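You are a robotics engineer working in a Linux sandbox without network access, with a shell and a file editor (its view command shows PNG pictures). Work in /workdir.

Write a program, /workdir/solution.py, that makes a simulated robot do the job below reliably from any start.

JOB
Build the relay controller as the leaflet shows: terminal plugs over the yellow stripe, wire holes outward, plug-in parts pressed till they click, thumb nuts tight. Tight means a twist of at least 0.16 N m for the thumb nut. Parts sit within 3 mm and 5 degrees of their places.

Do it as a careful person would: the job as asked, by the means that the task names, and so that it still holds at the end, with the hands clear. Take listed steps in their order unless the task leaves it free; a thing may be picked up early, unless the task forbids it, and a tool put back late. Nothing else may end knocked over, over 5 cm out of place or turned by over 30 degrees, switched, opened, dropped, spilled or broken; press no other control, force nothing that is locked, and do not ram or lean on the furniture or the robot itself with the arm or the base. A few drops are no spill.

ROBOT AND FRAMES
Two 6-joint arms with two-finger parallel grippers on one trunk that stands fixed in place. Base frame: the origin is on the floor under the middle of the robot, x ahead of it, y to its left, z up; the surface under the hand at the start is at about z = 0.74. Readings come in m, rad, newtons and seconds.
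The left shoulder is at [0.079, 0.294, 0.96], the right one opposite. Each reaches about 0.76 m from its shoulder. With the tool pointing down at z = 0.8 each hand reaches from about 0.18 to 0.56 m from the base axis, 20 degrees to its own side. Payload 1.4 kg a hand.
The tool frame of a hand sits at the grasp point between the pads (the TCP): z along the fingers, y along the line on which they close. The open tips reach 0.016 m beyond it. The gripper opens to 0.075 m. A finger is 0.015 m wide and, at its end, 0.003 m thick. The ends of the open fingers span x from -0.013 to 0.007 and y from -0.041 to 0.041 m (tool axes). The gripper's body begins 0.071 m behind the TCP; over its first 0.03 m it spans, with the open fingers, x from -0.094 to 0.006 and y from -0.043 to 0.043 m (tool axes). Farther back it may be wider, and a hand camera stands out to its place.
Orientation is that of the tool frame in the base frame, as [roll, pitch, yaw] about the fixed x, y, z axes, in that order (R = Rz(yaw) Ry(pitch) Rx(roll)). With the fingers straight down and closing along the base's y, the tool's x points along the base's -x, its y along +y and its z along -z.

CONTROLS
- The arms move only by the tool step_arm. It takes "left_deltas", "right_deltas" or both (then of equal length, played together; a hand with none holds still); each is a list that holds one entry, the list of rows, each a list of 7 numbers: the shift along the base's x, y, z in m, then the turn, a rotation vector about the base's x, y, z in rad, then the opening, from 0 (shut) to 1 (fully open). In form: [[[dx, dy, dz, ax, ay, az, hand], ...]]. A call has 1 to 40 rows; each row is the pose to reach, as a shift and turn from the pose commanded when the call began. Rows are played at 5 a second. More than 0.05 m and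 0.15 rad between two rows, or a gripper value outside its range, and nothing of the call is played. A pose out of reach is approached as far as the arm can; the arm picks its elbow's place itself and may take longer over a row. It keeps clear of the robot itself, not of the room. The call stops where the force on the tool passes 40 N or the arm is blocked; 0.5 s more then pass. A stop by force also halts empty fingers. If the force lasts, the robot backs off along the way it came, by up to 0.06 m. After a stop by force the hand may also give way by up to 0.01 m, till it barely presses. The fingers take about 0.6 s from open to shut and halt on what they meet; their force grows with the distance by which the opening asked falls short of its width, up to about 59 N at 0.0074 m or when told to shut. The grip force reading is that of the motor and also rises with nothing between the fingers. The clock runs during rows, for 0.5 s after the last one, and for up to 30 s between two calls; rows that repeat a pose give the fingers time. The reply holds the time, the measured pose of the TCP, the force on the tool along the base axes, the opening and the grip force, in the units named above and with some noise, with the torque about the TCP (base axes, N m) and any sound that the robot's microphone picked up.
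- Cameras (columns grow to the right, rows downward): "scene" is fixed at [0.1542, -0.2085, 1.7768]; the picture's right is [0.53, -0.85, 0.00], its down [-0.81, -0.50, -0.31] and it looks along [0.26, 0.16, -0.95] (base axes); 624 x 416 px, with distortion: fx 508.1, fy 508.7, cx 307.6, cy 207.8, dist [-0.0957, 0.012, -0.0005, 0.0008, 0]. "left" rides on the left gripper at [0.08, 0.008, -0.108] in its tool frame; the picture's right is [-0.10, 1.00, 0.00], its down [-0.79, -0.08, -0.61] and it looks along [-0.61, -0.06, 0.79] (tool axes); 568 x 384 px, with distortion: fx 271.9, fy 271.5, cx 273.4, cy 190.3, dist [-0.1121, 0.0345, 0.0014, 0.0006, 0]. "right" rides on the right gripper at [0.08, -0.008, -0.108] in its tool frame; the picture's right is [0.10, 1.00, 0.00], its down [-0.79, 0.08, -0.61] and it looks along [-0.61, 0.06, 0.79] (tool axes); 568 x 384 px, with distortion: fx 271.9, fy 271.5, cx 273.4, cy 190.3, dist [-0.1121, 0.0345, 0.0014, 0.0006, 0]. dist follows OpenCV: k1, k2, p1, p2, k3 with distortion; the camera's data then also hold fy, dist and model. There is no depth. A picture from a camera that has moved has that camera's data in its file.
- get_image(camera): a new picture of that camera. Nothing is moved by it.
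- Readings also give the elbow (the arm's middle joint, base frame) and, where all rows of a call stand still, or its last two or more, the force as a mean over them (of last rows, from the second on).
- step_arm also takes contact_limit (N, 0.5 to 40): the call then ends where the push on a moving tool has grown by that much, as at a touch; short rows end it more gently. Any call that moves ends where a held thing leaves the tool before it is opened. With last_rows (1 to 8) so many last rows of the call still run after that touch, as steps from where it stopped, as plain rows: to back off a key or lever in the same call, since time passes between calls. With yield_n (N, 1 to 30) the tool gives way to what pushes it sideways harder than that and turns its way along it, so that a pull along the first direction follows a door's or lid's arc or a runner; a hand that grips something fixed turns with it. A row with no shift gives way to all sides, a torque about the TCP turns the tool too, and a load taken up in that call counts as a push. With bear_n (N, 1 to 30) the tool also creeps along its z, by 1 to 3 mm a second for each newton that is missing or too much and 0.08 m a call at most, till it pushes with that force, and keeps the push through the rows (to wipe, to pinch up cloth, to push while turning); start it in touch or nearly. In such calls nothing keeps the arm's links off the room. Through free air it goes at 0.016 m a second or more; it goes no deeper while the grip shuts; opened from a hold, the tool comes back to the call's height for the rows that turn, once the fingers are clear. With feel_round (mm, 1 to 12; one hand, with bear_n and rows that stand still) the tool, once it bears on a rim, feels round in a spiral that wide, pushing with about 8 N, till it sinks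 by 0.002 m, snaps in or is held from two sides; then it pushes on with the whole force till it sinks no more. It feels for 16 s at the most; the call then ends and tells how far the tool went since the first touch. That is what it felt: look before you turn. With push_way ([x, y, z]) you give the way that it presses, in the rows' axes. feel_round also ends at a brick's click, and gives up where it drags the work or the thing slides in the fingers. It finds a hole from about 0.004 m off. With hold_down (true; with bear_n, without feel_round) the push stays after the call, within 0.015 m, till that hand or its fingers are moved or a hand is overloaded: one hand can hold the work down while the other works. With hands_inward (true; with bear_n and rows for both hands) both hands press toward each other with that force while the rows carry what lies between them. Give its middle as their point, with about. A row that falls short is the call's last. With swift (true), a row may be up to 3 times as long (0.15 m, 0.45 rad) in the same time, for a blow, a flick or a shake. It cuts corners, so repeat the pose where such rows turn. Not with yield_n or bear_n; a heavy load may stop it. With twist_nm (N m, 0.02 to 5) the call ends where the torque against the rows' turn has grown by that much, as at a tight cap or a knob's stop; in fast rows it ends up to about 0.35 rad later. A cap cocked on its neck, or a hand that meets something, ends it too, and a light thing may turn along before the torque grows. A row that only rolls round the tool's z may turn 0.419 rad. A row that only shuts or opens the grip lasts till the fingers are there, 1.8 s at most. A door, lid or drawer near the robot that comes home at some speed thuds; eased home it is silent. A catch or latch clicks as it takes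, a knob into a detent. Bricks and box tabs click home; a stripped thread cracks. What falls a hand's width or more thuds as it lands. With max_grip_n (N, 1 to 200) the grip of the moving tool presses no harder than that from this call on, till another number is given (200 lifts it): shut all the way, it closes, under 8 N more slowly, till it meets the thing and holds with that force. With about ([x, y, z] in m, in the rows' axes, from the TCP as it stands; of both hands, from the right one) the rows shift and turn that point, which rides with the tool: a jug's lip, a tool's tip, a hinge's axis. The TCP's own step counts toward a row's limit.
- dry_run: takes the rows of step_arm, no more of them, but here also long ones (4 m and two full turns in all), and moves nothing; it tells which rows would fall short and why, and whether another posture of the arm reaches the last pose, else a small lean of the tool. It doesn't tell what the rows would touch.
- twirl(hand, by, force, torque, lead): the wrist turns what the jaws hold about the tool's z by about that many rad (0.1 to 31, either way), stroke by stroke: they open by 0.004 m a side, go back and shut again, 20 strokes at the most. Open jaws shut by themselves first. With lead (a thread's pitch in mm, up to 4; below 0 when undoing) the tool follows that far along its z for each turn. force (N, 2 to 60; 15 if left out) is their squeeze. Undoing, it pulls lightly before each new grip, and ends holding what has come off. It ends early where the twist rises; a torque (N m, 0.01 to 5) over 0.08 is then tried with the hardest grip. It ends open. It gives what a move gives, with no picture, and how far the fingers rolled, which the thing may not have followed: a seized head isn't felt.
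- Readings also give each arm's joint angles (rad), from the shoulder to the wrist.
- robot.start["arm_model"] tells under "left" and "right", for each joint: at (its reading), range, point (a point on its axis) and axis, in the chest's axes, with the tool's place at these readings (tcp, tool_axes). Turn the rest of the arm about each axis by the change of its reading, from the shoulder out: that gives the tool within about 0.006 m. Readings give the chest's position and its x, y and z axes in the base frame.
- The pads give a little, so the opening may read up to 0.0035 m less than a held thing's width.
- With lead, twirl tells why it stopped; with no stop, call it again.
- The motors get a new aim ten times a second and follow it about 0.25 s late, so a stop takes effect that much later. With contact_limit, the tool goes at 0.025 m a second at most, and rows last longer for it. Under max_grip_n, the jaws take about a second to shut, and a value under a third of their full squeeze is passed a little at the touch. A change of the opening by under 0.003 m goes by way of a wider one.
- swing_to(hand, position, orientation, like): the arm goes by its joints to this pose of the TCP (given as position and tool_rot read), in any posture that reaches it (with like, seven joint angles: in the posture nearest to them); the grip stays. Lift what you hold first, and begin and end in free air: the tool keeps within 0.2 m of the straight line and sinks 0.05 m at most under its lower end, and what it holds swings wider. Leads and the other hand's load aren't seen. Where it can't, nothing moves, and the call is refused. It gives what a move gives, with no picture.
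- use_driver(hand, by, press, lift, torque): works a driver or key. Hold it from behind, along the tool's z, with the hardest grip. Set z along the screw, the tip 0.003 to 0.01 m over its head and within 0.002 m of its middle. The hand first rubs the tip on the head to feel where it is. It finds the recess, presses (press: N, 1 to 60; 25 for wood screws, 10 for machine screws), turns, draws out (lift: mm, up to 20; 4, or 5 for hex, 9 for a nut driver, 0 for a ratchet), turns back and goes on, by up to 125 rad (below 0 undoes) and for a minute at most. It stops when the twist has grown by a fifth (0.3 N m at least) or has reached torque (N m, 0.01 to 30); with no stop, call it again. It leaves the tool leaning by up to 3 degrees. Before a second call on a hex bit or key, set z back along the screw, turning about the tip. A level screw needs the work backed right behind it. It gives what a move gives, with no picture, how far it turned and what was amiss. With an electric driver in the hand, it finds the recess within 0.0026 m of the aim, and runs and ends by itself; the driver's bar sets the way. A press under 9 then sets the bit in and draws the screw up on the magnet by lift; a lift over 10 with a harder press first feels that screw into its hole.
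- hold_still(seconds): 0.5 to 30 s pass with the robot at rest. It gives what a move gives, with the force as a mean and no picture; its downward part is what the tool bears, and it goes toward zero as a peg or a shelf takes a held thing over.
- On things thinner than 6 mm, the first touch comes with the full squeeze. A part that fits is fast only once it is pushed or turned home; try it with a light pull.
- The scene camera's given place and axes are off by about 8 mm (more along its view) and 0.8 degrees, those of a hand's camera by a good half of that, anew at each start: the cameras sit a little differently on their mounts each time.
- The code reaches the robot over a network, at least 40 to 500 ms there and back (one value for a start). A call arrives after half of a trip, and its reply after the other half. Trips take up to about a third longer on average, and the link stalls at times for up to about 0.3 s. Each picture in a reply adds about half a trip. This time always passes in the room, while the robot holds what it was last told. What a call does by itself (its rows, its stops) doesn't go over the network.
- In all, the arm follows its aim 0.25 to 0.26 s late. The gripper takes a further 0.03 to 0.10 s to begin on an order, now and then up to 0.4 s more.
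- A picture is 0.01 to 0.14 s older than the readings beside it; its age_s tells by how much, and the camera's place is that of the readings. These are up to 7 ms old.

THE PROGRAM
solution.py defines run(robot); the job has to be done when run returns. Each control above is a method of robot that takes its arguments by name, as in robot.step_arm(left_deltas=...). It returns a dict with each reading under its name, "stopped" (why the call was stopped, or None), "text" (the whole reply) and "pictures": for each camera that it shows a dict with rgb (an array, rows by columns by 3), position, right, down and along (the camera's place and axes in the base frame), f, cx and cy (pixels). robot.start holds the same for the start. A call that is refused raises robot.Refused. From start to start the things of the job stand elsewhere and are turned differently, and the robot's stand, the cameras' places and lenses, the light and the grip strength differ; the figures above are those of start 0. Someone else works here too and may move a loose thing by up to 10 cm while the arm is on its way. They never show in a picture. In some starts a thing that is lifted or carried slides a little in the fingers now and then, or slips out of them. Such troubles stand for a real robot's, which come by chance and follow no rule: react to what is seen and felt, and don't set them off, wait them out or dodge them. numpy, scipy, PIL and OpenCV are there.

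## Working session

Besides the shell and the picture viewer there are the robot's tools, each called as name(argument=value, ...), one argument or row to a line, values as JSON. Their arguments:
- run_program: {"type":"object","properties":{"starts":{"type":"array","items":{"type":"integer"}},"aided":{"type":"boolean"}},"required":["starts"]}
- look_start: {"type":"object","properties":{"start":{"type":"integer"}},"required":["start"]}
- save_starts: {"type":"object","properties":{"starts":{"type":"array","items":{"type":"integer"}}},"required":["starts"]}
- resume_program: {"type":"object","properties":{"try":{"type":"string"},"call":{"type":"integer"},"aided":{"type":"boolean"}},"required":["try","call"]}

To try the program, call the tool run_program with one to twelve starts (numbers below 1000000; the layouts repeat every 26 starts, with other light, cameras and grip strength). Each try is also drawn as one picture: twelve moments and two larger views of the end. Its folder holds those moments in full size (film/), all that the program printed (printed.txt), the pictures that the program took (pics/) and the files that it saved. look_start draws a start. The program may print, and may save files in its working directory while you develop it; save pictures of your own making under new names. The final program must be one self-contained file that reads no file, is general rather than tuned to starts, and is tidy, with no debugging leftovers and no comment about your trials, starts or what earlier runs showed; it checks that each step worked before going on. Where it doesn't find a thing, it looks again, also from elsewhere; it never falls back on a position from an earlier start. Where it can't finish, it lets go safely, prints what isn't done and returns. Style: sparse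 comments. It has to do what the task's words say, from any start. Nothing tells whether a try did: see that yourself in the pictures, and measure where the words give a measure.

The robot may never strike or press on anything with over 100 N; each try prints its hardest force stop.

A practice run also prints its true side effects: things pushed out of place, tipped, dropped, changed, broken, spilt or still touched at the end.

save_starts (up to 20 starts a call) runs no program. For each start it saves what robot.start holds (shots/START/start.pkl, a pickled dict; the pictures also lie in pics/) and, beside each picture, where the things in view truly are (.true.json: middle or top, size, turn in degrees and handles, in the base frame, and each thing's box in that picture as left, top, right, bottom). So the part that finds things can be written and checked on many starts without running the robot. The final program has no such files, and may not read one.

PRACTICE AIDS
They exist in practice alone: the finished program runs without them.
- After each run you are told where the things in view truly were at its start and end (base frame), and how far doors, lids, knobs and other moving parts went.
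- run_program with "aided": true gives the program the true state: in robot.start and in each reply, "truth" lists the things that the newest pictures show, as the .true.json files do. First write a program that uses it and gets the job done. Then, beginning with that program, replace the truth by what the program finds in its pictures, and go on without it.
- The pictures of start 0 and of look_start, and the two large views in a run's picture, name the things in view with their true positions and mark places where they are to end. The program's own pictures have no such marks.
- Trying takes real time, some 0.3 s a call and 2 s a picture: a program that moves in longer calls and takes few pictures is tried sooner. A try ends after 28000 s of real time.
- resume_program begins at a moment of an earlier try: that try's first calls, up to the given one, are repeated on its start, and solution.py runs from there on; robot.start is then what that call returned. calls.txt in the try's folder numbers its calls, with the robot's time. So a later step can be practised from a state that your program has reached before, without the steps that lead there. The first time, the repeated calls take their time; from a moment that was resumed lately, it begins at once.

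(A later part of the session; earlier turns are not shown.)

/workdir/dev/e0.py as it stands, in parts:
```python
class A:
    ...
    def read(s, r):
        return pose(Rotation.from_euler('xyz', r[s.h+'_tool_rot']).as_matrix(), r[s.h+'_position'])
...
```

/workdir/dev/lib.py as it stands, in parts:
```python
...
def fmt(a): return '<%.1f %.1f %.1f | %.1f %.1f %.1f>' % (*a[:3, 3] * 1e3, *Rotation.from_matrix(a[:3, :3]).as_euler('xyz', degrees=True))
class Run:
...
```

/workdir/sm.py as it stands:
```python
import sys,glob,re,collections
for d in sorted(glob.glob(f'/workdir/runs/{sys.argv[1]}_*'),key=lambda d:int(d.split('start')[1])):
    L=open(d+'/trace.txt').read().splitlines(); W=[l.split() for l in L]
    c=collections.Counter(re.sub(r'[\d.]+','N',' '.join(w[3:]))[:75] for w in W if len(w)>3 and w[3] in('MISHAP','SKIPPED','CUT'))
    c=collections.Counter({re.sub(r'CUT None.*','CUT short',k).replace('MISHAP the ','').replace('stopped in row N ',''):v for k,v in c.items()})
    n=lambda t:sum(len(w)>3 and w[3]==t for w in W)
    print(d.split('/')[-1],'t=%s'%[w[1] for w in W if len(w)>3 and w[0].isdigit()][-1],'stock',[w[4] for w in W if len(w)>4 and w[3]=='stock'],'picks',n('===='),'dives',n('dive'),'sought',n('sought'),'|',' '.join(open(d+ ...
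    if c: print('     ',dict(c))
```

run_program(
  starts=[157,160,161,164,166,167,170,171,174,175,178,179],
)

```text
start 157: the program ran to its end; ended at 1806 s after 1128 calls; force stops 0; side effects: none; picture: runs/020_start157/film.png
truly, at the start (base frame, m): short spacer middle [0.282, -0.05, 0.746], turned 100.0 degrees; long spacer middle [0.511, 0.107, 0.767], turned -16.0 degrees; short spacer middle [0.576, -0.108, 0.754], turned -71.0 degrees; long spacer middle [0.545, -0.036, 0.767], turned 160.0 degrees; short spacer middle [0.473, -0.355, 0.754], turned 47.0 degrees; long spacer middle [0.528, -0.199, 0.767], turned 115.0 degrees; short spacer middle [0.497, 0.0, 0.754], turned -103.0 degrees; long spacer middle [0.558, -0.402, 0.759], turned -131.0 degrees; main board middle [0.378, 0.345, 0.765], turned -90.0 degrees; clear cover middle [0.382, -0.25, 0.767], turned -90.0 degrees; plug-in relay middle [0.507, 0.202, 0.763], turned -5.0 degrees; plug-in relay middle [0.398, 0.143, 0.763], turned -94.0 degrees; plug-in relay middle [0.509, 0.266, 0.763], turned 169.0 degrees; green terminal plug middle [0.494, 0.399, 0.747], turned -167.0 degrees; orange terminal plug middle [0.621, 0.174, 0.747], turned -59.0 degrees; processor module middle [0.583, 0.366, 0.757], turned -50.0 degrees
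truly, at the end (base frame, m): long spacer middle [0.345, 0.075, 0.785], turned 157.0 degrees; short spacer middle [0.45, -0.086, 0.759], turned 81.0 degrees; long spacer middle [0.45, 0.075, 0.785], turned 175.0 degrees; short spacer middle [0.344, -0.085, 0.759], turned 106.0 degrees; long spacer middle [0.344, -0.085, 0.785], turned 159.0 degrees; long spacer middle [0.449, -0.085, 0.785], turned 103.0 degrees; main board middle [0.397, -0.005, 0.778], turned -90.0 degrees; clear cover middle [0.397, -0.005, 0.815], turned -90.0 degrees; plug-in relay middle [0.435, -0.045, 0.785], turned 91.0 degrees; plug-in relay middle [0.435, 0.035, 0.785], turned -90.0 degrees; plug-in relay middle [0.435, -0.005, 0.785], turned 90.0 degrees; green terminal plug middle [0.348, 0.023, 0.78], turned -90.0 degrees; orange terminal plug middle [0.348, -0.035, 0.78], turned -89.0 degrees; processor module middle [0.393, 0.052, 0.779], turned -89.0 degrees; thumb nut middle [0.45, 0.075, 0.815], turned 23.0 degrees; thumb nut middle [0.345, 0.075, 0.815], turned -137.0 degrees
The controller is built.
wall 3461 calls 3353 cpu 75

start 160: the program ran to its end; ended at 1917 s after 1143 calls; force stops 0; side effects: none; picture: runs/020_start160/film.png
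truly, at the start (base frame, m): short spacer middle [0.54, -0.242, 0.754], turned -160.0 degrees; long spacer middle [0.535, -0.119, 0.767], turned 148.0 degrees; short spacer middle [0.561, -0.339, 0.754], turned 26.0 degrees; long spacer middle [0.496, -0.378, 0.767], turned 30.0 degrees; short spacer middle [0.673, -0.316, 0.746], turned 163.0 degrees; long spacer middle [0.621, -0.099, 0.746], turned 90.0 degrees; short spacer middle [0.568, -0.092, 0.754], turned -154.0 degrees; long spacer middle [0.573, -0.232, 0.767], turned 28.0 degrees; main board middle [0.363, 0.227, 0.769], turned 127.0 degrees; clear cover middle [0.351, -0.237, 0.767], turned -113.0 degrees; plug-in relay middle [0.532, 0.159, 0.763], turned -42.0 degrees; plug-in relay middle [0.587, 0.173, 0.763], turned 59.0 degrees; plug-in relay middle [0.53, 0.381, 0.763], turned 66.0 degrees; green terminal plug middle [0.543, 0.318, 0.758], turned -165.0 degrees; orange terminal plug middle [0.39, 0.367, 0.758], turned -73.0 degrees; processor module middle [0.523, -0.067, 0.757], turned 118.0 degrees
truly, at the end (base frame, m): short spacer middle [0.448, -0.085, 0.759], turned -143.0 degrees; long spacer middle [0.449, -0.085, 0.785], turned 140.0 degrees; short spacer middle [0.344, -0.085, 0.759], turned -115.0 degrees; long spacer middle [0.344, -0.084, 0.785], turned -113.0 degrees; long spacer middle [0.449, 0.075, 0.785], turned -38.0 degrees; long spacer middle [0.344, 0.075, 0.785], turned 53.0 degrees; main board middle [0.396, -0.005, 0.778], turned -90.0 degrees; clear cover middle [0.396, -0.005, 0.815], turned -90.0 degrees; plug-in relay middle [0.434, -0.005, 0.785], turned -90.0 degrees; plug-in relay middle [0.434, -0.045, 0.785], turned 90.0 degrees; plug-in relay middle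 [0.434, 0.035, 0.785], turned -90.0 degrees; green terminal plug middle [0.347, 0.023, 0.78], turned -90.0 degrees; orange terminal plug middle [0.347, -0.035, 0.78], turned -90.0 degrees; processor module middle [0.392, 0.052, 0.779], turned -90.0 degrees; thumb nut middle [0.344, 0.076, 0.815], turned 83.0 degrees; thumb nut middle [0.344, -0.084, 0.815], turned 113.0 degrees
The controller is built.
wall 3858 calls 3754 cpu 75

start 161: the program ran to its end; ended at 1583 s after 1109 calls; force stops 0; side effects: none; picture: runs/020_start161/film.png
truly, at the start (base frame, m): short spacer middle [0.283, -0.225, 0.746], turned -174.0 degrees; long spacer middle [0.584, 0.03, 0.767], turned -7.0 degrees; short spacer middle [0.663, -0.373, 0.746], turned 50.0 degrees; long spacer middle [0.612, 0.139, 0.759], turned 79.0 degrees; short spacer middle [0.495, -0.095, 0.754], turned -77.0 degrees; long spacer middle [0.614, -0.373, 0.759], turned 175.0 degrees; short spacer middle [0.54, -0.056, 0.754], turned 106.0 degrees; long spacer middle [0.556, -0.091, 0.767], turned -92.0 degrees; main board middle [0.386, 0.267, 0.767], turned 84.0 degrees; clear cover middle [0.334, -0.366, 0.766], turned -95.0 degrees; plug-in relay middle [0.572, 0.113, 0.763], turned -166.0 degrees; plug-in relay middle [0.524, 0.27, 0.763], turned 115.0 degrees; plug-in relay middle [0.67, 0.266, 0.755], turned -148.0 degrees; green terminal plug middle [0.629, -0.019, 0.747], turned -70.0 degrees; orange terminal plug middle [0.495, -0.13, 0.758], turned -74.0 degrees; processor module middle [0.473, 0.097, 0.757], turned -76.0 degrees
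truly, at the end (base frame, m): short spacer middle [0.449, -0.135, 0.759], turned -68.0 degrees; long spacer middle [0.45, 0.025, 0.785], turned -7.0 degrees; short spacer middle [0.345, -0.135, 0.759], turned 112.0 degrees; long spacer middle [0.449, -0.135, 0.785], turned -156.0 degrees; long spacer middle [0.345, -0.135, 0.785], turned 63.0 degrees; main board middle [0.397, -0.055, 0.778], turned -90.0 degrees; clear cover middle [0.397, -0.054, 0.815], turned 89.0 degrees; plug-in relay middle [0.435, -0.055, 0.785], turned 90.0 degrees; plug-in relay middle [0.435, -0.015, 0.785], turned 89.0 degrees; plug-in relay middle [0.434, -0.095, 0.785], turned 91.0 degrees; green terminal plug middle [0.348, -0.027, 0.78], turned -90.0 degrees; orange terminal plug middle [0.347, -0.085, 0.78], turned -90.0 degrees; processor module middle [0.393, 0.002, 0.779], turned -90.0 degrees; thumb nut middle [0.345, 0.026, 0.815], turned 11.0 degrees; thumb nut middle [0.344, -0.134, 0.815], turned -112.0 degrees; thumb nut middle [0.45, 0.025, 0.815], turned 121.0 degrees
The controller is built.
wall 3178 calls 3084 cpu 72

start 164: the program ran to its end; ended at 1866 s after 1339 calls; force stops 0; side effects: none; picture: runs/020_start164/film.png
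truly, at the start (base frame, m): short spacer middle [0.547, -0.244, 0.754], turned -7.0 degrees; long spacer middle [0.283, -0.195, 0.746], turned 89.0 degrees; short spacer middle [0.523, -0.272, 0.754], turned -83.0 degrees; long spacer middle [0.626, 0.046, 0.759], turned -172.0 degrees; short spacer middle [0.713, -0.241, 0.746], turned 37.0 degrees; long spacer middle [0.701, -0.347, 0.759], turned -125.0 degrees; short spacer middle [0.287, -0.309, 0.746], turned -89.0 degrees; long spacer middle [0.498, -0.241, 0.767], turned -87.0 degrees; main board middle [0.382, 0.24, 0.769], turned -90.0 degrees; clear cover middle [0.382, -0.25, 0.767], turned -90.0 degrees; plug-in relay middle [0.628, 0.143, 0.754], turned 93.0 degrees; plug-in relay middle [0.552, 0.198, 0.763], turned 158.0 degrees; plug-in relay middle [0.626, -0.035, 0.755], turned -118.0 degrees; green terminal plug middle [0.452, 0.361, 0.758], turned 138.0 degrees; orange terminal plug middle [0.514, 0.402, 0.747], turned 133.0 degrees; processor module middle [0.615, 0.248, 0.754], turned 71.0 degrees
truly, at the end (base frame, m): long spacer middle [0.45, 0.075, 0.785], turned 107.0 degrees; short spacer middle [0.45, -0.085, 0.759], turned 142.0 degrees; long spacer middle [0.45, -0.084, 0.785], turned -84.0 degrees; main board middle [0.398, -0.005, 0.778], turned -90.0 degrees; clear cover middle [0.396, -0.006, 0.815], turned -90.0 degrees; plug-in relay middle [0.436, -0.005, 0.785], turned 89.0 degrees; plug-in relay middle [0.436, -0.045, 0.785], turned 90.0 degrees; plug-in relay middle [0.436, 0.035, 0.785], turned -91.0 degrees; green terminal plug middle [0.349, 0.023, 0.78], turned -90.0 degrees; orange terminal plug middle [0.349, -0.035, 0.78], turned -90.0 degrees; processor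 module middle [0.394, 0.052, 0.779], turned -91.0 degrees; thumb nut middle [0.45, 0.075, 0.815], turned -46.0 degrees; thumb nut middle [0.345, 0.075, 0.815], turned 98.0 degrees; thumb nut middle [0.345, -0.085, 0.815], turned 138.0 degrees; thumb nut middle [0.45, -0.085, 0.815], turned -119.0 degrees
The controller is built.
wall 3523 calls 3381 cpu 106

start 166: the program ran to its end; ended at 1780 s after 988 calls; force stops 0; side effects: none; picture: runs/020_start166/film.png
truly, at the start (base frame, m): short spacer middle [0.341, -0.276, 0.754], turned 147.0 degrees; long spacer middle [0.319, -0.201, 0.767], turned -170.0 degrees; short spacer middle [0.718, -0.313, 0.746], turned 44.0 degrees; long spacer middle [0.577, 0.071, 0.767], turned 82.0 degrees; short spacer middle [0.495, -0.459, 0.746], turned -100.0 degrees; long spacer middle [0.554, -0.361, 0.767], turned 62.0 degrees; short spacer middle [0.616, -0.428, 0.746], turned -155.0 degrees; long spacer middle [0.453, -0.21, 0.767], turned -83.0 degrees; main board middle [0.382, 0.19, 0.769], turned -90.0 degrees; clear cover middle [0.373, -0.378, 0.765], turned -8.0 degrees; plug-in relay middle [0.53, 0.237, 0.763], turned 90.0 degrees; plug-in relay middle [0.633, 0.249, 0.755], turned -102.0 degrees; plug-in relay middle [0.628, 0.011, 0.75], turned -32.0 degrees; green terminal plug middle [0.634, 0.198, 0.75], turned -81.0 degrees; orange terminal plug middle [0.515, 0.157, 0.758], turned 40.0 degrees; processor module middle [0.598, -0.137, 0.757], turned 19.0 degrees
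truly, at the end (base frame, m): short spacer middle [0.344, -0.136, 0.759], turned -179.0 degrees; long spacer middle [0.344, -0.135, 0.785], turned -155.0 degrees; short spacer middle [0.449, -0.135, 0.759], turned -71.0 degrees; long spacer middle [0.345, 0.024, 0.785], turned -75.0 degrees; long spacer middle [0.449, -0.136, 0.785], turned -82.0 degrees; main board middle [0.397, -0.055, 0.778], turned -90.0 degrees; clear cover middle [0.396, -0.056, 0.815], turned 90.0 degrees; plug-in relay middle [0.435, -0.056, 0.785], turned -90.0 degrees; plug-in relay middle [0.435, -0.096, 0.785], turned 90.0 degrees; green terminal plug middle [0.348, -0.027, 0.78], turned -90.0 degrees; orange terminal plug middle [0.348, -0.085, 0.78], turned -90.0 degrees; processor module middle [0.393, 0.002, 0.779], turned -91.0 degrees; thumb nut middle [0.344, 0.025, 0.815], turned -160.0 degrees; thumb nut middle [0.449, -0.135, 0.815], turned -99.0 degrees; thumb nut middle [0.344, -0.135, 0.815], turned 23.0 degrees; label feeder middle [0.37, 0.722, 0.777], turned 180.0 degrees
The controller is built.
wall 3499 calls 3396 cpu 70

start 167: the program ran to its end; ended at 1365 s after 936 calls; force stops 0; side effects: none; picture: runs/020_start167/film.png
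truly, at the start (base frame, m): short spacer middle [0.442, 0.101, 0.754], turned 0.0 degrees; long spacer middle [0.452, -0.144, 0.767], turned 113.0 degrees; short spacer middle [0.565, 0.111, 0.746], turned -130.0 degrees; long spacer middle [0.496, -0.231, 0.767], turned -90.0 degrees; short spacer middle [0.565, -0.084, 0.746], turned -58.0 degrees; long spacer middle [0.521, -0.077, 0.767], turned -114.0 degrees; short spacer middle [0.344, -0.097, 0.754], turned -137.0 degrees; long spacer middle [0.479, -0.106, 0.767], turned 123.0 degrees; main board middle [0.301, 0.369, 0.767], turned 109.0 degrees; clear cover middle [0.318, -0.261, 0.766], turned 83.0 degrees; plug-in relay middle [0.624, 0.289, 0.755], turned -178.0 degrees; plug-in relay middle [0.423, 0.4, 0.763], turned 1.0 degrees; plug-in relay middle [0.462, 0.264, 0.763], turned 44.0 degrees; green terminal plug middle [0.456, 0.316, 0.758], turned -10.0 degrees; orange terminal plug middle [0.328, 0.222, 0.758], turned -8.0 degrees; processor module middle [0.479, 0.171, 0.757], turned -34.0 degrees
truly, at the end (base frame, m): short spacer middle [0.399, 0.125, 0.759], turned 85.0 degrees; long spacer middle [0.294, -0.036, 0.785], turned 145.0 degrees; short spacer middle [0.294, 0.125, 0.759], turned 134.0 degrees; long spacer middle [0.399, -0.036, 0.785], turned -67.0 degrees; long spacer middle [0.4, 0.125, 0.785], turned -90.0 degrees; long spacer middle [0.295, 0.125, 0.785], turned -49.0 degrees; main board middle [0.346, 0.045, 0.778], turned -90.0 degrees; clear cover middle [0.346, 0.045, 0.815], turned -90.0 degrees; plug-in relay middle [0.384, 0.005, 0.785], turned 90.0 degrees; plug-in relay middle [0.385, 0.085, 0.785], turned -90.0 degrees; plug-in relay middle [0.384, 0.045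, 0.785], turned -90.0 degrees; green terminal plug middle [0.298, 0.073, 0.78], turned -90.0 degrees; orange terminal plug middle [0.297, 0.015, 0.78], turned -90.0 degrees; processor module middle [0.343, 0.102, 0.779], turned -91.0 degrees; thumb nut middle [0.294, 0.125, 0.815], turned -174.0 degrees; thumb nut middle [0.399, 0.124, 0.815], turned 102.0 degrees
The controller is built.
wall 2755 calls 2680 cpu 59

start 170: the program ran to its end; ended at 1487 s after 1008 calls; force stops 0; side effects: none; picture: runs/020_start170/film.png
truly, at the start (base frame, m): short spacer middle [0.573, -0.113, 0.746], turned -50.0 degrees; long spacer middle [0.572, -0.205, 0.746], turned 75.0 degrees; short spacer middle [0.611, -0.332, 0.746], turned -127.0 degrees; long spacer middle [0.539, -0.138, 0.767], turned 115.0 degrees; short spacer middle [0.269, -0.082, 0.754], turned -24.0 degrees; long spacer middle [0.466, -0.188, 0.767], turned -157.0 degrees; short spacer middle [0.471, -0.308, 0.754], turned 108.0 degrees; long spacer middle [0.475, -0.097, 0.767], turned -172.0 degrees; main board middle [0.31, 0.363, 0.768], turned 123.0 degrees; clear cover middle [0.308, -0.233, 0.767], turned 114.0 degrees; plug-in relay middle [0.607, 0.366, 0.755], turned 126.0 degrees; plug-in relay middle [0.523, 0.388, 0.763], turned 36.0 degrees; plug-in relay middle [0.33, 0.223, 0.763], turned -90.0 degrees; green terminal plug middle [0.522, 0.16, 0.758], turned -90.0 degrees; orange terminal plug middle [0.579, 0.245, 0.752], turned 11.0 degrees; processor module middle [0.526, -0.064, 0.757], turned -3.0 degrees
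truly, at the end (base frame, m): long spacer middle [0.4, 0.125, 0.785], turned -124.0 degrees; long spacer middle [0.294, 0.125, 0.785], turned 158.0 degrees; long spacer middle [0.294, -0.034, 0.785], turned 62.0 degrees; long spacer middle [0.399, -0.035, 0.785], turned -158.0 degrees; main board middle [0.347, 0.046, 0.778], turned -90.0 degrees; clear cover middle [0.347, 0.046, 0.815], turned 90.0 degrees; plug-in relay middle [0.385, 0.006, 0.785], turned 90.0 degrees; plug-in relay middle [0.385, 0.046, 0.785], turned 90.0 degrees; plug-in relay middle [0.384, 0.086, 0.785], turned -90.0 degrees; green terminal plug middle [0.298, 0.073, 0.78], turned -90.0 degrees; orange terminal plug middle [0.298, 0.015, 0.78], turned -90.0 degrees; processor module middle [0.342, 0.103, 0.779], turned -90.0 degrees; thumb nut middle [0.294, 0.125, 0.815], turned 32.0 degrees; thumb nut middle [0.399, 0.125, 0.815], turned -30.0 degrees; thumb nut middle [0.294, -0.035, 0.815], turned -128.0 degrees; thumb nut middle [0.399, -0.035, 0.815], turned 58.0 degrees
The controller is built.
wall 2930 calls 2833 cpu 72

start 171: the program ran to its end; ended at 1912 s after 951 calls; force stops 0; side effects: so leaflet was pushed out of place; picture: runs/020_start171/film.png
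truly, at the start (base frame, m): short spacer middle [0.517, 0.012, 0.754], turned -81.0 degrees; long spacer middle [0.241, -0.291, 0.759], turned 25.0 degrees; short spacer middle [0.459, -0.047, 0.754], turned 163.0 degrees; long spacer middle [0.466, -0.487, 0.767], turned 175.0 degrees; short spacer middle [0.59, -0.384, 0.746], turned -49.0 degrees; long spacer middle [0.505, -0.09, 0.767], turned -157.0 degrees; short spacer middle [0.346, -0.287, 0.754], turned 45.0 degrees; long spacer middle [0.418, -0.317, 0.767], turned 23.0 degrees; main board middle [0.332, 0.09, 0.769], turned -90.0 degrees; clear cover middle [0.337, -0.467, 0.766], turned -160.0 degrees; plug-in relay middle [0.492, 0.072, 0.763], turned 69.0 degrees; plug-in relay middle [0.48, -0.223, 0.763], turned 163.0 degrees; plug-in relay middle [0.578, 0.173, 0.75], turned 38.0 degrees; green terminal plug middle [0.239, 0.044, 0.75], turned 80.0 degrees; orange terminal plug middle [0.7, 0.122, 0.75], turned 23.0 degrees; processor module middle [0.567, 0.06, 0.754], turned 36.0 degrees
truly, at the end (base frame, m): short spacer middle [0.294, -0.235, 0.759], turned 50.0 degrees; long spacer middle [0.295, -0.234, 0.785], turned -21.0 degrees; short spacer middle [0.4, -0.235, 0.759], turned -162.0 degrees; long spacer middle [0.4, -0.234, 0.785], turned 37.0 degrees; main board middle [0.346, -0.154, 0.778], turned -90.0 degrees; clear cover middle [0.347, -0.154, 0.815], turned -90.0 degrees; plug-in relay middle [0.384, -0.114, 0.785], turned 90.0 degrees; plug-in relay middle [0.384, -0.194, 0.785], turned -90.0 degrees; plug-in relay middle [0.384, -0.154, 0.785], turned 90.0 degrees; green terminal plug middle [0.297, -0.126, 0.78], turned -90.0 degrees; orange terminal plug middle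 [0.297, -0.184, 0.78], turned -91.0 degrees; processor module middle [0.342, -0.097, 0.779], turned -90.0 degrees; thumb nut middle [0.4, -0.075, 0.815], turned 36.0 degrees; thumb nut middle [0.295, -0.074, 0.815], turned 21.0 degrees; thumb nut middle [0.399, -0.235, 0.815], turned -94.0 degrees; thumb nut middle [0.294, -0.234, 0.815], turned -146.0 degrees
The controller is built.
wall 3560 calls 3464 cpu 67

start 174: the program ran to its end; ended at 1556 s after 981 calls; force stops 0; side effects: none; picture: runs/020_start174/film.png
truly, at the start (base frame, m): short spacer middle [0.568, -0.262, 0.754], turned 161.0 degrees; long spacer middle [0.598, -0.328, 0.767], turned 6.0 degrees; short spacer middle [0.613, -0.012, 0.746], turned 119.0 degrees; long spacer middle [0.627, -0.166, 0.759], turned 112.0 degrees; short spacer middle [0.492, -0.05, 0.754], turned 27.0 degrees; long spacer middle [0.541, -0.212, 0.767], turned 123.0 degrees; short spacer middle [0.518, -0.149, 0.754], turned -173.0 degrees; long spacer middle [0.395, -0.416, 0.767], turned -152.0 degrees; main board middle [0.36, 0.196, 0.769], turned 11.0 degrees; clear cover middle [0.394, -0.286, 0.767], turned -105.0 degrees; plug-in relay middle [0.698, 0.202, 0.755], turned 68.0 degrees; plug-in relay middle [0.52, 0.091, 0.763], turned -23.0 degrees; plug-in relay middle [0.332, 0.085, 0.763], turned -156.0 degrees; green terminal plug middle [0.537, 0.158, 0.758], turned 21.0 degrees; orange terminal plug middle [0.625, 0.271, 0.752], turned -119.0 degrees; processor module middle [0.421, 0.323, 0.757], turned -34.0 degrees
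truly, at the end (base frame, m): short spacer middle [0.449, -0.135, 0.759], turned -31.0 degrees; long spacer middle [0.345, 0.025, 0.785], turned 79.0 degrees; long spacer middle [0.449, 0.025, 0.785], turned 142.0 degrees; long spacer middle [0.449, -0.135, 0.785], turned 135.0 degrees; short spacer middle [0.344, -0.135, 0.759], turned -8.0 degrees; long spacer middle [0.345, -0.135, 0.785], turned -110.0 degrees; main board middle [0.397, -0.054, 0.778], turned -90.0 degrees; clear cover middle [0.396, -0.055, 0.815], turned -90.0 degrees; plug-in relay middle [0.435, -0.054, 0.785], turned 90.0 degrees; plug-in relay middle [0.434, -0.014, 0.785], turned -90.0 degrees; plug-in relay middle [0.435, -0.094, 0.785], turned 90.0 degrees; green terminal plug middle [0.347, -0.026, 0.78], turned -90.0 degrees; orange terminal plug middle [0.348, -0.084, 0.78], turned -90.0 degrees; processor module middle [0.392, 0.003, 0.779], turned -90.0 degrees; thumb nut middle [0.344, 0.025, 0.815], turned -55.0 degrees; thumb nut middle [0.344, -0.135, 0.815], turned -71.0 degrees
The controller is built.
wall 3338 calls 3260 cpu 59

start 175: the program ran to its end; ended at 1959 s after 1132 calls; force stops 0; side effects: none; picture: runs/020_start175/film.png
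truly, at the start (base frame, m): short spacer middle [0.582, -0.144, 0.754], turned -69.0 degrees; long spacer middle [0.504, -0.287, 0.767], turned -57.0 degrees; short spacer middle [0.502, 0.001, 0.754], turned -101.0 degrees; long spacer middle [0.745, -0.296, 0.759], turned -106.0 degrees; short spacer middle [0.289, -0.319, 0.746], turned -178.0 degrees; long spacer middle [0.617, -0.354, 0.759], turned -90.0 degrees; short spacer middle [0.582, -0.195, 0.754], turned -42.0 degrees; long spacer middle [0.679, -0.398, 0.759], turned 140.0 degrees; main board middle [0.382, 0.19, 0.769], turned -90.0 degrees; clear cover middle [0.382, -0.3, 0.767], turned -90.0 degrees; plug-in relay middle [0.38, 0.074, 0.763], turned -84.0 degrees; plug-in relay middle [0.581, 0.082, 0.763], turned -8.0 degrees; plug-in relay middle [0.501, -0.146, 0.763], turned -66.0 degrees; green terminal plug middle [0.459, 0.332, 0.758], turned 110.0 degrees; orange terminal plug middle [0.624, 0.038, 0.75], turned -51.0 degrees; processor module middle [0.484, 0.133, 0.757], turned 89.0 degrees
truly, at the end (base frame, m): short spacer middle [0.45, -0.136, 0.759], turned 97.0 degrees; long spacer middle [0.344, -0.136, 0.785], turned -22.0 degrees; short spacer middle [0.344, -0.135, 0.759], turned -68.0 degrees; long spacer middle [0.45, 0.024, 0.785], turned -102.0 degrees; long spacer middle [0.449, -0.136, 0.785], turned -48.0 degrees; main board middle [0.397, -0.056, 0.778], turned -90.0 degrees; clear cover middle [0.396, -0.056, 0.815], turned -90.0 degrees; plug-in relay middle [0.435, -0.056, 0.785], turned -90.0 degrees; plug-in relay middle [0.435, -0.016, 0.785], turned -90.0 degrees; plug-in relay middle [0.435, -0.096, 0.785], turned 90.0 degrees; green terminal plug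 middle [0.348, -0.027, 0.78], turned -90.0 degrees; orange terminal plug middle [0.348, -0.085, 0.78], turned -90.0 degrees; processor module middle [0.393, 0.001, 0.779], turned -90.0 degrees; thumb nut middle [0.344, -0.135, 0.815], turned -170.0 degrees; thumb nut middle [0.345, 0.025, 0.815], turned 156.0 degrees; thumb nut middle [0.45, 0.024, 0.815], turned 36.0 degrees
The controller is built.
wall 4330 calls 4228 cpu 75

start 178: the program ran to its end; ended at 1624 s after 940 calls; force stops 0; side effects: none; picture: runs/020_start178/film.png
truly, at the start (base frame, m): short spacer middle [0.232, -0.075, 0.746], turned 121.0 degrees; long spacer middle [0.24, -0.006, 0.759], turned -83.0 degrees; short spacer middle [0.562, -0.043, 0.746], turned -90.0 degrees; long spacer middle [0.476, 0.026, 0.767], turned 172.0 degrees; short spacer middle [0.537, -0.391, 0.754], turned -6.0 degrees; long spacer middle [0.566, -0.313, 0.759], turned 9.0 degrees; short spacer middle [0.239, -0.127, 0.746], turned 93.0 degrees; long spacer middle [0.551, -0.237, 0.767], turned -54.0 degrees; main board middle [0.334, 0.364, 0.763], turned 75.0 degrees; clear cover middle [0.312, -0.344, 0.764], turned 125.0 degrees; plug-in relay middle [0.575, 0.085, 0.75], turned 81.0 degrees; plug-in relay middle [0.628, 0.337, 0.755], turned -107.0 degrees; plug-in relay middle [0.335, 0.157, 0.763], turned -120.0 degrees; green terminal plug middle [0.598, 0.266, 0.75], turned 102.0 degrees; orange terminal plug middle [0.456, -0.05, 0.758], turned -165.0 degrees; processor module middle [0.535, 0.016, 0.757], turned 26.0 degrees
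truly, at the end (base frame, m): short spacer middle [0.294, -0.086, 0.759], turned 13.0 degrees; long spacer middle [0.399, 0.074, 0.785], turned 13.0 degrees; long spacer middle [0.294, 0.074, 0.785], turned -99.0 degrees; short spacer middle [0.4, -0.086, 0.759], turned 53.0 degrees; long spacer middle [0.4, -0.086, 0.785], turned 58.0 degrees; long spacer middle [0.294, -0.086, 0.785], turned 84.0 degrees; main board middle [0.347, -0.007, 0.778], turned -90.0 degrees; clear cover middle [0.346, -0.007, 0.815], turned -90.0 degrees; plug-in relay middle [0.385, -0.046, 0.785], turned -90.0 degrees; plug-in relay middle [0.385, -0.006, 0.785], turned -89.0 degrees; plug-in relay middle [0.385, 0.034, 0.785], turned 90.0 degrees; green terminal plug middle [0.298, 0.021, 0.78], turned -90.0 degrees; orange terminal plug middle [0.298, -0.037, 0.78], turned -89.0 degrees; processor module middle [0.343, 0.05, 0.779], turned -90.0 degrees; thumb nut middle [0.4, 0.074, 0.815], turned -108.0 degrees; thumb nut middle [0.295, 0.074, 0.815], turned 41.0 degrees
The controller is built.
wall 3366 calls 3272 cpu 65

start 179: the program ran to its end; ended at 2043 s after 1094 calls; force stops 0; side effects: none; picture: runs/020_start179/film.png
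truly, at the start (base frame, m): short spacer middle [0.24, -0.01, 0.746], turned -177.0 degrees; long spacer middle [0.409, -0.462, 0.767], turned 82.0 degrees; short spacer middle [0.513, -0.286, 0.754], turned 167.0 degrees; long spacer middle [0.426, -0.494, 0.767], turned -172.0 degrees; short spacer middle [0.477, -0.46, 0.754], turned 129.0 degrees; long spacer middle [0.518, -0.127, 0.767], turned 152.0 degrees; short spacer middle [0.243, -0.266, 0.746], turned -173.0 degrees; long spacer middle [0.458, -0.374, 0.767], turned 53.0 degrees; main board middle [0.335, 0.087, 0.769], turned -179.0 degrees; clear cover middle [0.332, -0.35, 0.767], turned -90.0 degrees; plug-in relay middle [0.572, 0.189, 0.75], turned 6.0 degrees; plug-in relay middle [0.231, -0.111, 0.75], turned -31.0 degrees; plug-in relay middle [0.467, 0.134, 0.763], turned -75.0 degrees; green terminal plug middle [0.54, 0.017, 0.758], turned 63.0 degrees; orange terminal plug middle [0.463, 0.256, 0.758], turned 24.0 degrees; processor module middle [0.536, 0.258, 0.757], turned -161.0 degrees
truly, at the end (base frame, m): long spacer middle [0.294, -0.186, 0.785], turned -6.0 degrees; short spacer middle [0.294, -0.185, 0.759], turned 105.0 degrees; long spacer middle [0.295, -0.025, 0.785], turned 68.0 degrees; short spacer middle [0.399, -0.185, 0.759], turned -10.0 degrees; long spacer middle [0.4, -0.026, 0.785], turned 157.0 degrees; long spacer middle [0.399, -0.185, 0.785], turned 82.0 degrees; main board middle [0.346, -0.106, 0.778], turned -90.0 degrees; clear cover middle [0.346, -0.106, 0.815], turned 90.0 degrees; plug-in relay middle [0.384, -0.146, 0.785], turned 90.0 degrees; plug-in relay middle [0.384, -0.106, 0.785], turned 90.0 degrees; plug-in relay middle [0.385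, -0.066, 0.785], turned -90.0 degrees; green terminal plug middle [0.298, -0.078, 0.78], turned -91.0 degrees; orange terminal plug middle [0.297, -0.136, 0.78], turned -90.0 degrees; processor module middle [0.343, -0.049, 0.779], turned -90.0 degrees; thumb nut middle [0.295, -0.025, 0.815], turned -131.0 degrees; thumb nut middle [0.399, -0.186, 0.815], turned -86.0 degrees
The controller is built.
wall 3887 calls 3773 cpu 79
```

```bash
cd /workdir; python sm.py 020
```

```text
020_start157 t=1801.4 stock ['19'] picks 26 dives 21 sought 1 | The controller is built. wall 3461 calls 3353 cpu 75
      {'CUT short': 1, 'left arm was held up: out of reach': 1}
020_start160 t=1911.0 stock ['20'] picks 28 dives 22 sought 3 | The controller is built. wall 3858 calls 3754 cpu 75
      {"long spacer isn't in the fingers": 2, 'CUT (right hand): the held thing left the tool; the comman': 1, 'right arm was held up: (right hand): the held t': 1}
020_start161 t=1578.9 stock ['20'] picks 27 dives 28 sought 0 | The controller is built. wall 3178 calls 3084 cpu 72
      {'CUT (left hand): the arm was blocked; the commanded pose i': 1}
020_start164 t=1861.6 stock ['19'] picks 32 dives 23 sought 3 | The controller is built. wall 3523 calls 3381 cpu 106
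      {"short spacer isn't where it was": 1, "fingers don't get round the short spacer": 2, "short spacer isn't in the fingers": 1, "long spacer isn't in the fingers": 1}
020_start166 t=1773.5 stock ['20'] picks 23 dives 20 sought 0 | The controller is built. wall 3499 calls 3396 cpu 70
020_start167 t=1362.1 stock ['20'] picks 21 dives 21 sought 1 | The controller is built. wall 2755 calls 2680 cpu 59
020_start170 t=1483.6 stock ['20'] picks 23 dives 23 sought 1 | The controller is built. wall 2930 calls 2833 cpu 72
      {'CUT (right hand): the held thing left the tool; the comman': 1, "long spacer isn't in the fingers": 1}
020_start171 t=1904.4 stock ['20'] picks 22 dives 20 sought 0 | The controller is built. wall 3560 calls 3464 cpu 67
      {'CUT short': 2}
020_start174 t=1550.6 stock ['20'] picks 23 dives 21 sought 0 | The controller is built. wall 3338 calls 3260 cpu 59
020_start175 t=1953.4 stock ['20'] picks 24 dives 30 sought 1 | The controller is built. wall 4330 calls 4228 cpu 75
      {"short spacer isn't where it was": 1}
020_start178 t=1618.5 stock ['20'] picks 21 dives 22 sought 0 | The controller is built. wall 3366 calls 3272 cpu 65
020_start179 t=2036.5 stock ['20'] picks 25 dives 21 sought 1 | The controller is built. wall 3887 calls 3773 cpu 79
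      {"fingers don't get round the relay": 2}
```

View /workdir/runs/020_start171/film.png

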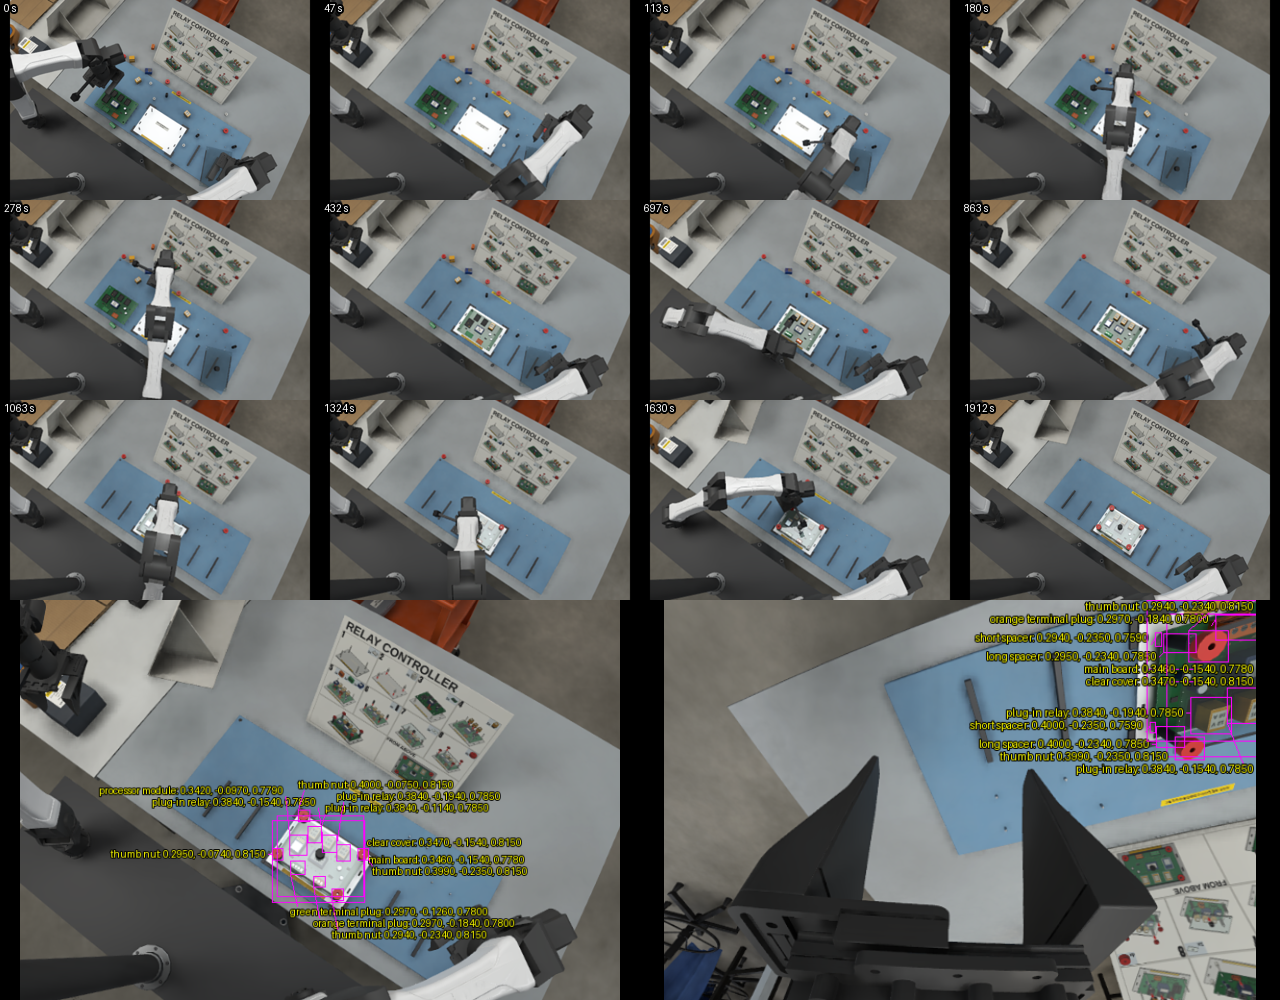

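```bash
cd /workdir; grep -n "====\|CUT\|MISHAP" runs/020_start171/trace.txt | cut -c1-220; python - <<'E'
import sys; sys.path.insert(0,'dev')
exec(open('dev/lib.py').read())
for d in sorted(glob.glob('runs/020*')+glob.glob('runs/019*')):
    R=Run(d[5:]); k=sorted(R.N)[-1]; print(d[5:],int(d.split('start')[1])%26,fmt(R.N[k]['leaflet']))
E
```

```text
3:  62  106.0 077 ==== short spacer right 0.125 0.011 <-1.0 -132.1 0.0 | -0.0 -0.0 108.9> <-1.0 -132.1 18.0 | 180.0 -0.0 123.9>
21:  93  161.1 115 ==== short spacer right 0.232 0.011 <112.0 107.9 0.0 | 0.0 -0.0 23.9> <112.0 107.9 18.0 | 180.0 0.0 113.9>
39: 124  219.1 151 ==== short spacer right 0.637 0.011 <242.3 -228.7 -8.0 | 0.0 -0.0 131.8> <241.9 -229.4 10.0 | -180.0 -5.0 56.8>
58: 155  271.4 186 ==== short spacer right 0.950 0.011 <170.0 167.0 0.0 | 0.0 -0.0 35.9> <170.1 165.5 17.9 | 180.0 -10.0 95.9>
76: 186  326.8 220 ==== board right 0.361 0.011 <-15.0 244.9 7.5 | -0.0 -0.0 -0.0> <-21.8 244.9 31.4 | -180.0 5.0 180.0>
93: 214  374.7 251 ==== relay right 0.189 0.011 <133.1 -67.9 0.0 | 0.0 0.0 -105.1> <133.1 -67.9 30.0 | 180.0 0.0 164.9>
108: 241  424.4 280 ==== relay left 1.911 0.011 <145.0 226.9 0.0 | 0.0 0.0 158.7> <146.2 229.8 29.5 | 180.0 20.0 68.7>
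122: 271  477.8 312 ==== relay left 11.258 0.007 <219.7 318.3 0.7 | -89.7 -0.2 -51.9> <233.8 329.4 10.6 | -179.8 20.3 -141.8>
135: 299  524.2 342 ==== relay left 6.057 0.007 <-36.0 236.4 10.1 | 90.0 0.0 134.8> <-17.0 255.3 20.2 | -180.0 -40.0 -135.2>
153: 332  587.2 377 ==== orange plug left 9.956 0.011 <350.5 276.5 -8.0 | -0.0 0.0 113.3> <344.3 277.1 15.5 | -160.0 40.0 -156.7>
171: 366  653.5 413 ==== green plug left 1.928 0.011 <-107.5 199.2 -8.0 | -0.0 -0.0 170.5> <-105.2 198.8 17.7 | 180.0 -15.0 170.5>
183: 383  689.7 429 CUT None 5, 1.221] left joints allow a turn about the tool's z of: [0.0, 0.0] chest position: [-0.0001, 0.0001, 0.9599] chest axes: [[1.0, 0.0, 0.0001], [0.0, 1.0, -0.0001], [-0.0001, 0.0001, 1.0]] he
185: 385  692.9 429 CUT None .243] right_elbow: [0.106, -0.335, 1.221] left joints allow a turn about the tool's z of: [0.0, 0.0] chest position: [0.0, -0.0, 0.9599] chest axes: [[1.0, 0.0, 0.0], [0.0, 1.0, 0.0], [0.0, 0
186: 387  696.0 429 CUT None .243] right_elbow: [0.106, -0.335, 1.221] left joints allow a turn about the tool's z of: [0.0, 0.0] chest position: [0.0, -0.0, 0.9599] chest axes: [[1.0, 0.0, 0.0], [0.0, 1.0, 0.0], [0.0, 0
188: 394  708.0 443 ==== processor module left 6.680 0.011 <218.1 214.8 -3.0 | 10.8 -6.8 124.2> <220.4 219.2 20.4 | -167.9 27.6 131.2>
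199: 415  743.7 465 ==== processor module right 0.195 0.011 <-22.8 152.1 0.0 | 0.0 -0.0 89.9> <-22.8 152.1 25.0 | 180.0 0.0 -90.1>
219: 450  806.9 501 ==== long spacer right 0.142 0.011 <71.4 -162.2 0.0 | 0.0 -0.0 90.6> <71.4 -162.2 34.0 | 180.0 -0.0 90.6>
236: 480  855.4 532 ==== long spacer right 0.212 0.011 <119.1 -331.8 0.0 | 0.0 -0.0 179.1> <119.1 -331.8 34.0 | -180.0 0.0 59.1>
253: 509  910.3 563 ==== long spacer right 0.287 0.011 <158.2 64.6 0.0 | 0.0 -0.0 160.1> <158.2 64.6 34.0 | -180.0 -0.0 100.1>
270: 539  959.2 594 ==== long spacer right 0.531 0.011 <-105.2 -136.2 -8.0 | 0.0 -0.0 45.7> <-104.6 -136.6 26.0 | 180.0 -5.0 150.7>
300: 582 1034.8 638 ==== cover right 0.166 0.011 <-9.4 -311.6 7.1 | -1.6 -4.3 110.0> <-9.4 -313.3 28.0 | 178.4 -4.3 110.0>
316: 610 1082.0 667 ==== thumb nut right 0.183 0.011 <166.3 -264.8 0.0 | 0.0 -0.0 126.7> <166.3 -264.8 18.5 | -180.0 -0.0 66.7>
365: 690 1283.6 750 ==== thumb nut right 0.438 0.011 <201.8 21.7 0.0 | 0.0 -0.0 -150.0> <201.8 20.9 18.5 | -180.0 -5.0 90.0>
415: 774 1489.2 837 ==== thumb nut left 1.222 0.011 <219.6 372.5 -9.4 | 0.0 -0.2 -17.4> <216.5 372.6 10.5 | -180.0 20.2 177.7>
468: 860 1696.0 925 ==== thumb nut right 2.091 0.011 <226.7 103.1 -8.0 | 0.0 -0.0 169.1> <223.6 102.9 10.5 | 180.0 20.0 -175.9>
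019_start130 0 <260.3 -30.1 -8.0 | -0.0 -60.0 2.0>
019_start132 2 <281.8 -47.6 -8.0 | -0.0 -60.0 -2.3>
019_start133 3 <295.6 39.8 -8.0 | -0.0 -60.0 -6.5>
019_start136 6 <253.0 -70.9 -8.0 | 0.0 -60.0 1.1>
019_start137 7 <282.6 -84.6 -8.0 | 0.0 -60.0 0.5>
019_start139 9 <303.0 -42.3 -8.0 | 0.0 -60.0 7.8>
019_start142 12 <268.6 33.2 -8.0 | -0.0 -60.0 0.8>
019_start143 13 <258.1 40.7 -8.0 | 0.0 -60.0 1.2>
019_start146 16 <294.0 4.6 -8.0 | -0.0 -60.0 -6.3>
019_start147 17 <277.9 -26.9 -8.0 | 0.0 -60.0 -10.8>
019_start150 20 <292.5 3.4 -8.0 | 0.0 -60.0 -5.6>
019_start151 21 <284.1 36.2 -8.0 | 0.0 -60.0 -7.6>
020_start157 1 <290.2 50.6 -8.0 | -0.0 -60.0 -2.9>
020_start160 4 <290.5 -48.6 -8.0 | -0.0 -60.0 8.9>
020_start161 5 <278.9 74.3 -8.0 | 0.0 -60.0 -0.7>
020_start164 8 <304.0 2.0 -8.0 | 0.0 -60.0 10.3>
020_start166 10 <292.6 50.8 -8.0 | -0.0 -60.0 6.2>
020_start167 11 <258.3 -86.1 -8.0 | 0.0 -60.0 2.3>
020_start170 14 <304.2 31.7 -8.0 | 0.0 -60.0 -12.5>
020_start171 15 <278.5 20.2 -8.0 | -0.0 -60.0 -2.0>
020_start174 18 <291.5 -54.6 -8.0 | 0.0 -60.0 2.5>
020_start175 19 <288.8 39.6 -8.0 | 0.0 -60.0 5.0>
020_start178 22 <274.3 -46.2 -8.0 | -0.0 -60.0 3.6>
020_start179 23 <287.2 -97.4 -8.0 | 0.0 -60.0 -0.9>
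```

```bash
cd /workdir; ls runs/020_start171 runs/020_start171/film; python - <<'E'
import cv2,glob,numpy as np
F=sorted(glob.glob('runs/020_start171/film/*'))
ims=[cv2.imread(f) for f in F]; print([i.shape for i in ims][:2])
a=cv2.imread('runs/020_start171/pics/000_scene.png')
sel=[a,ims[1],ims[2],ims[11]]
cv2.imwrite('v/a.png',np.vstack([np.hstack(sel[:2]),np.hstack(sel[2:])]))
E
```

```text
runs/020_start171:
calls.txt
film
film.png
log.pkl
pics
printed.txt
solution.py
trace.txt

runs/020_start171/film:
00_0s.png
01_47s.png
02_113s.png
03_180s.png
04_278s.png
05_432s.png
06_697s.png
07_863s.png
08_1063s.png
09_1324s.png
10_1630s.png
11_1912s.png
[(400, 640, 3), (400, 640, 3)]Traceback (most recent call last):
  File "<stdin>", line 6, in <module>
    return _nx.concatenate(arrs, 1, dtype=dtype, casting=casting)
           ~~~~~~~~~~~~~~~^^^^^^^^^^^^^^^^^^^^^^^^^^^^^^^^^^^^^^^
ValueError: all the input array dimensions except for the concatenation axis must match exactly, but along dimension 0, the array at index 0 has size 416 and the array at index 1 has size 400
```

View /workdir/v/a.png

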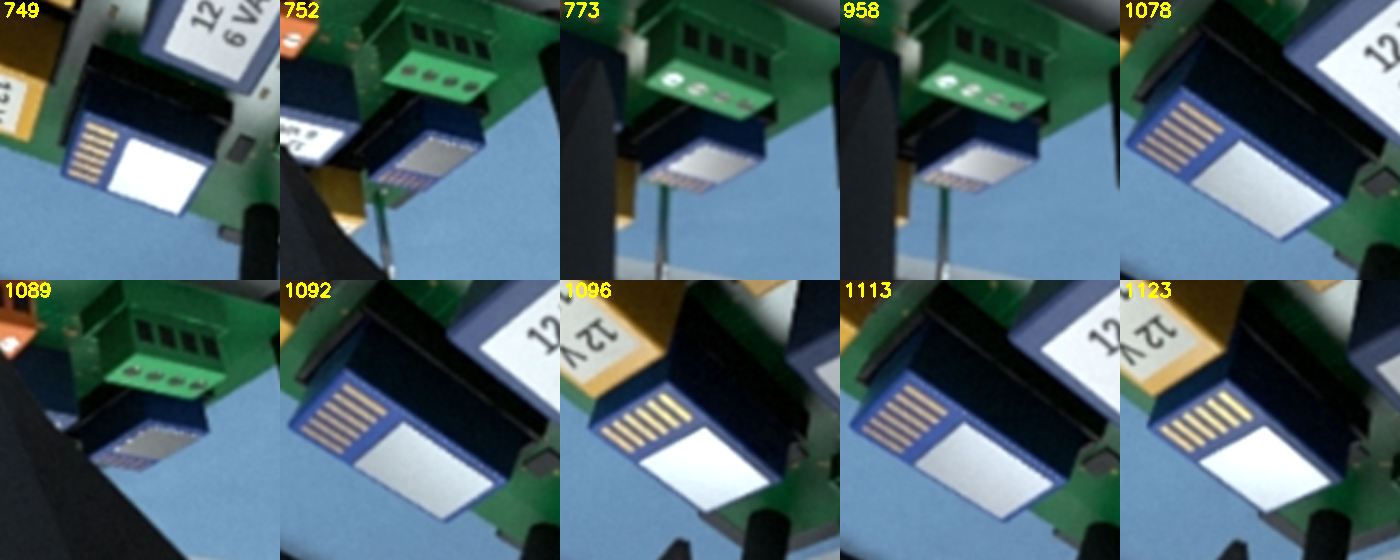

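```bash
cd /workdir; python - <<'E'
import cv2,glob,numpy as np
F=sorted(glob.glob('runs/020_start171/film/*'))
ims=[cv2.imread(f) for f in F]
sel=[ims[0],ims[1],ims[2],ims[11]]
cv2.imwrite('v/a.png',np.vstack([np.hstack(sel[:2]),np.hstack([sel[3],cv2.addWeighted(ims[0],.5,ims[11],.5,0)])]))
t=ims[0][25:75,350:440]
for f,i in zip(F,ims):
    m=cv2.matchTemplate(i,t,cv2.TM_CCOEFF_NORMED); print(f[-12:],cv2.minMaxLoc(m)[1::2])
E
```

```text
lm/00_0s.png (1.0, (350, 25))
m/01_47s.png (0.9690938591957092, (350, 25))
/02_113s.png (0.9691458344459534, (350, 25))
/03_180s.png (0.9691348671913147, (350, 25))
/04_278s.png (0.9689884185791016, (350, 25))
/05_432s.png (0.9691141247749329, (350, 25))
/06_697s.png (0.9690825939178467, (350, 25))
/07_863s.png (0.9691276550292969, (350, 25))
08_1063s.png (0.9691527485847473, (350, 25))
09_1324s.png (0.969105064868927, (350, 25))
10_1630s.png (0.9690739512443542, (350, 25))
11_1912s.png (0.9998613595962524, (350, 25))
```

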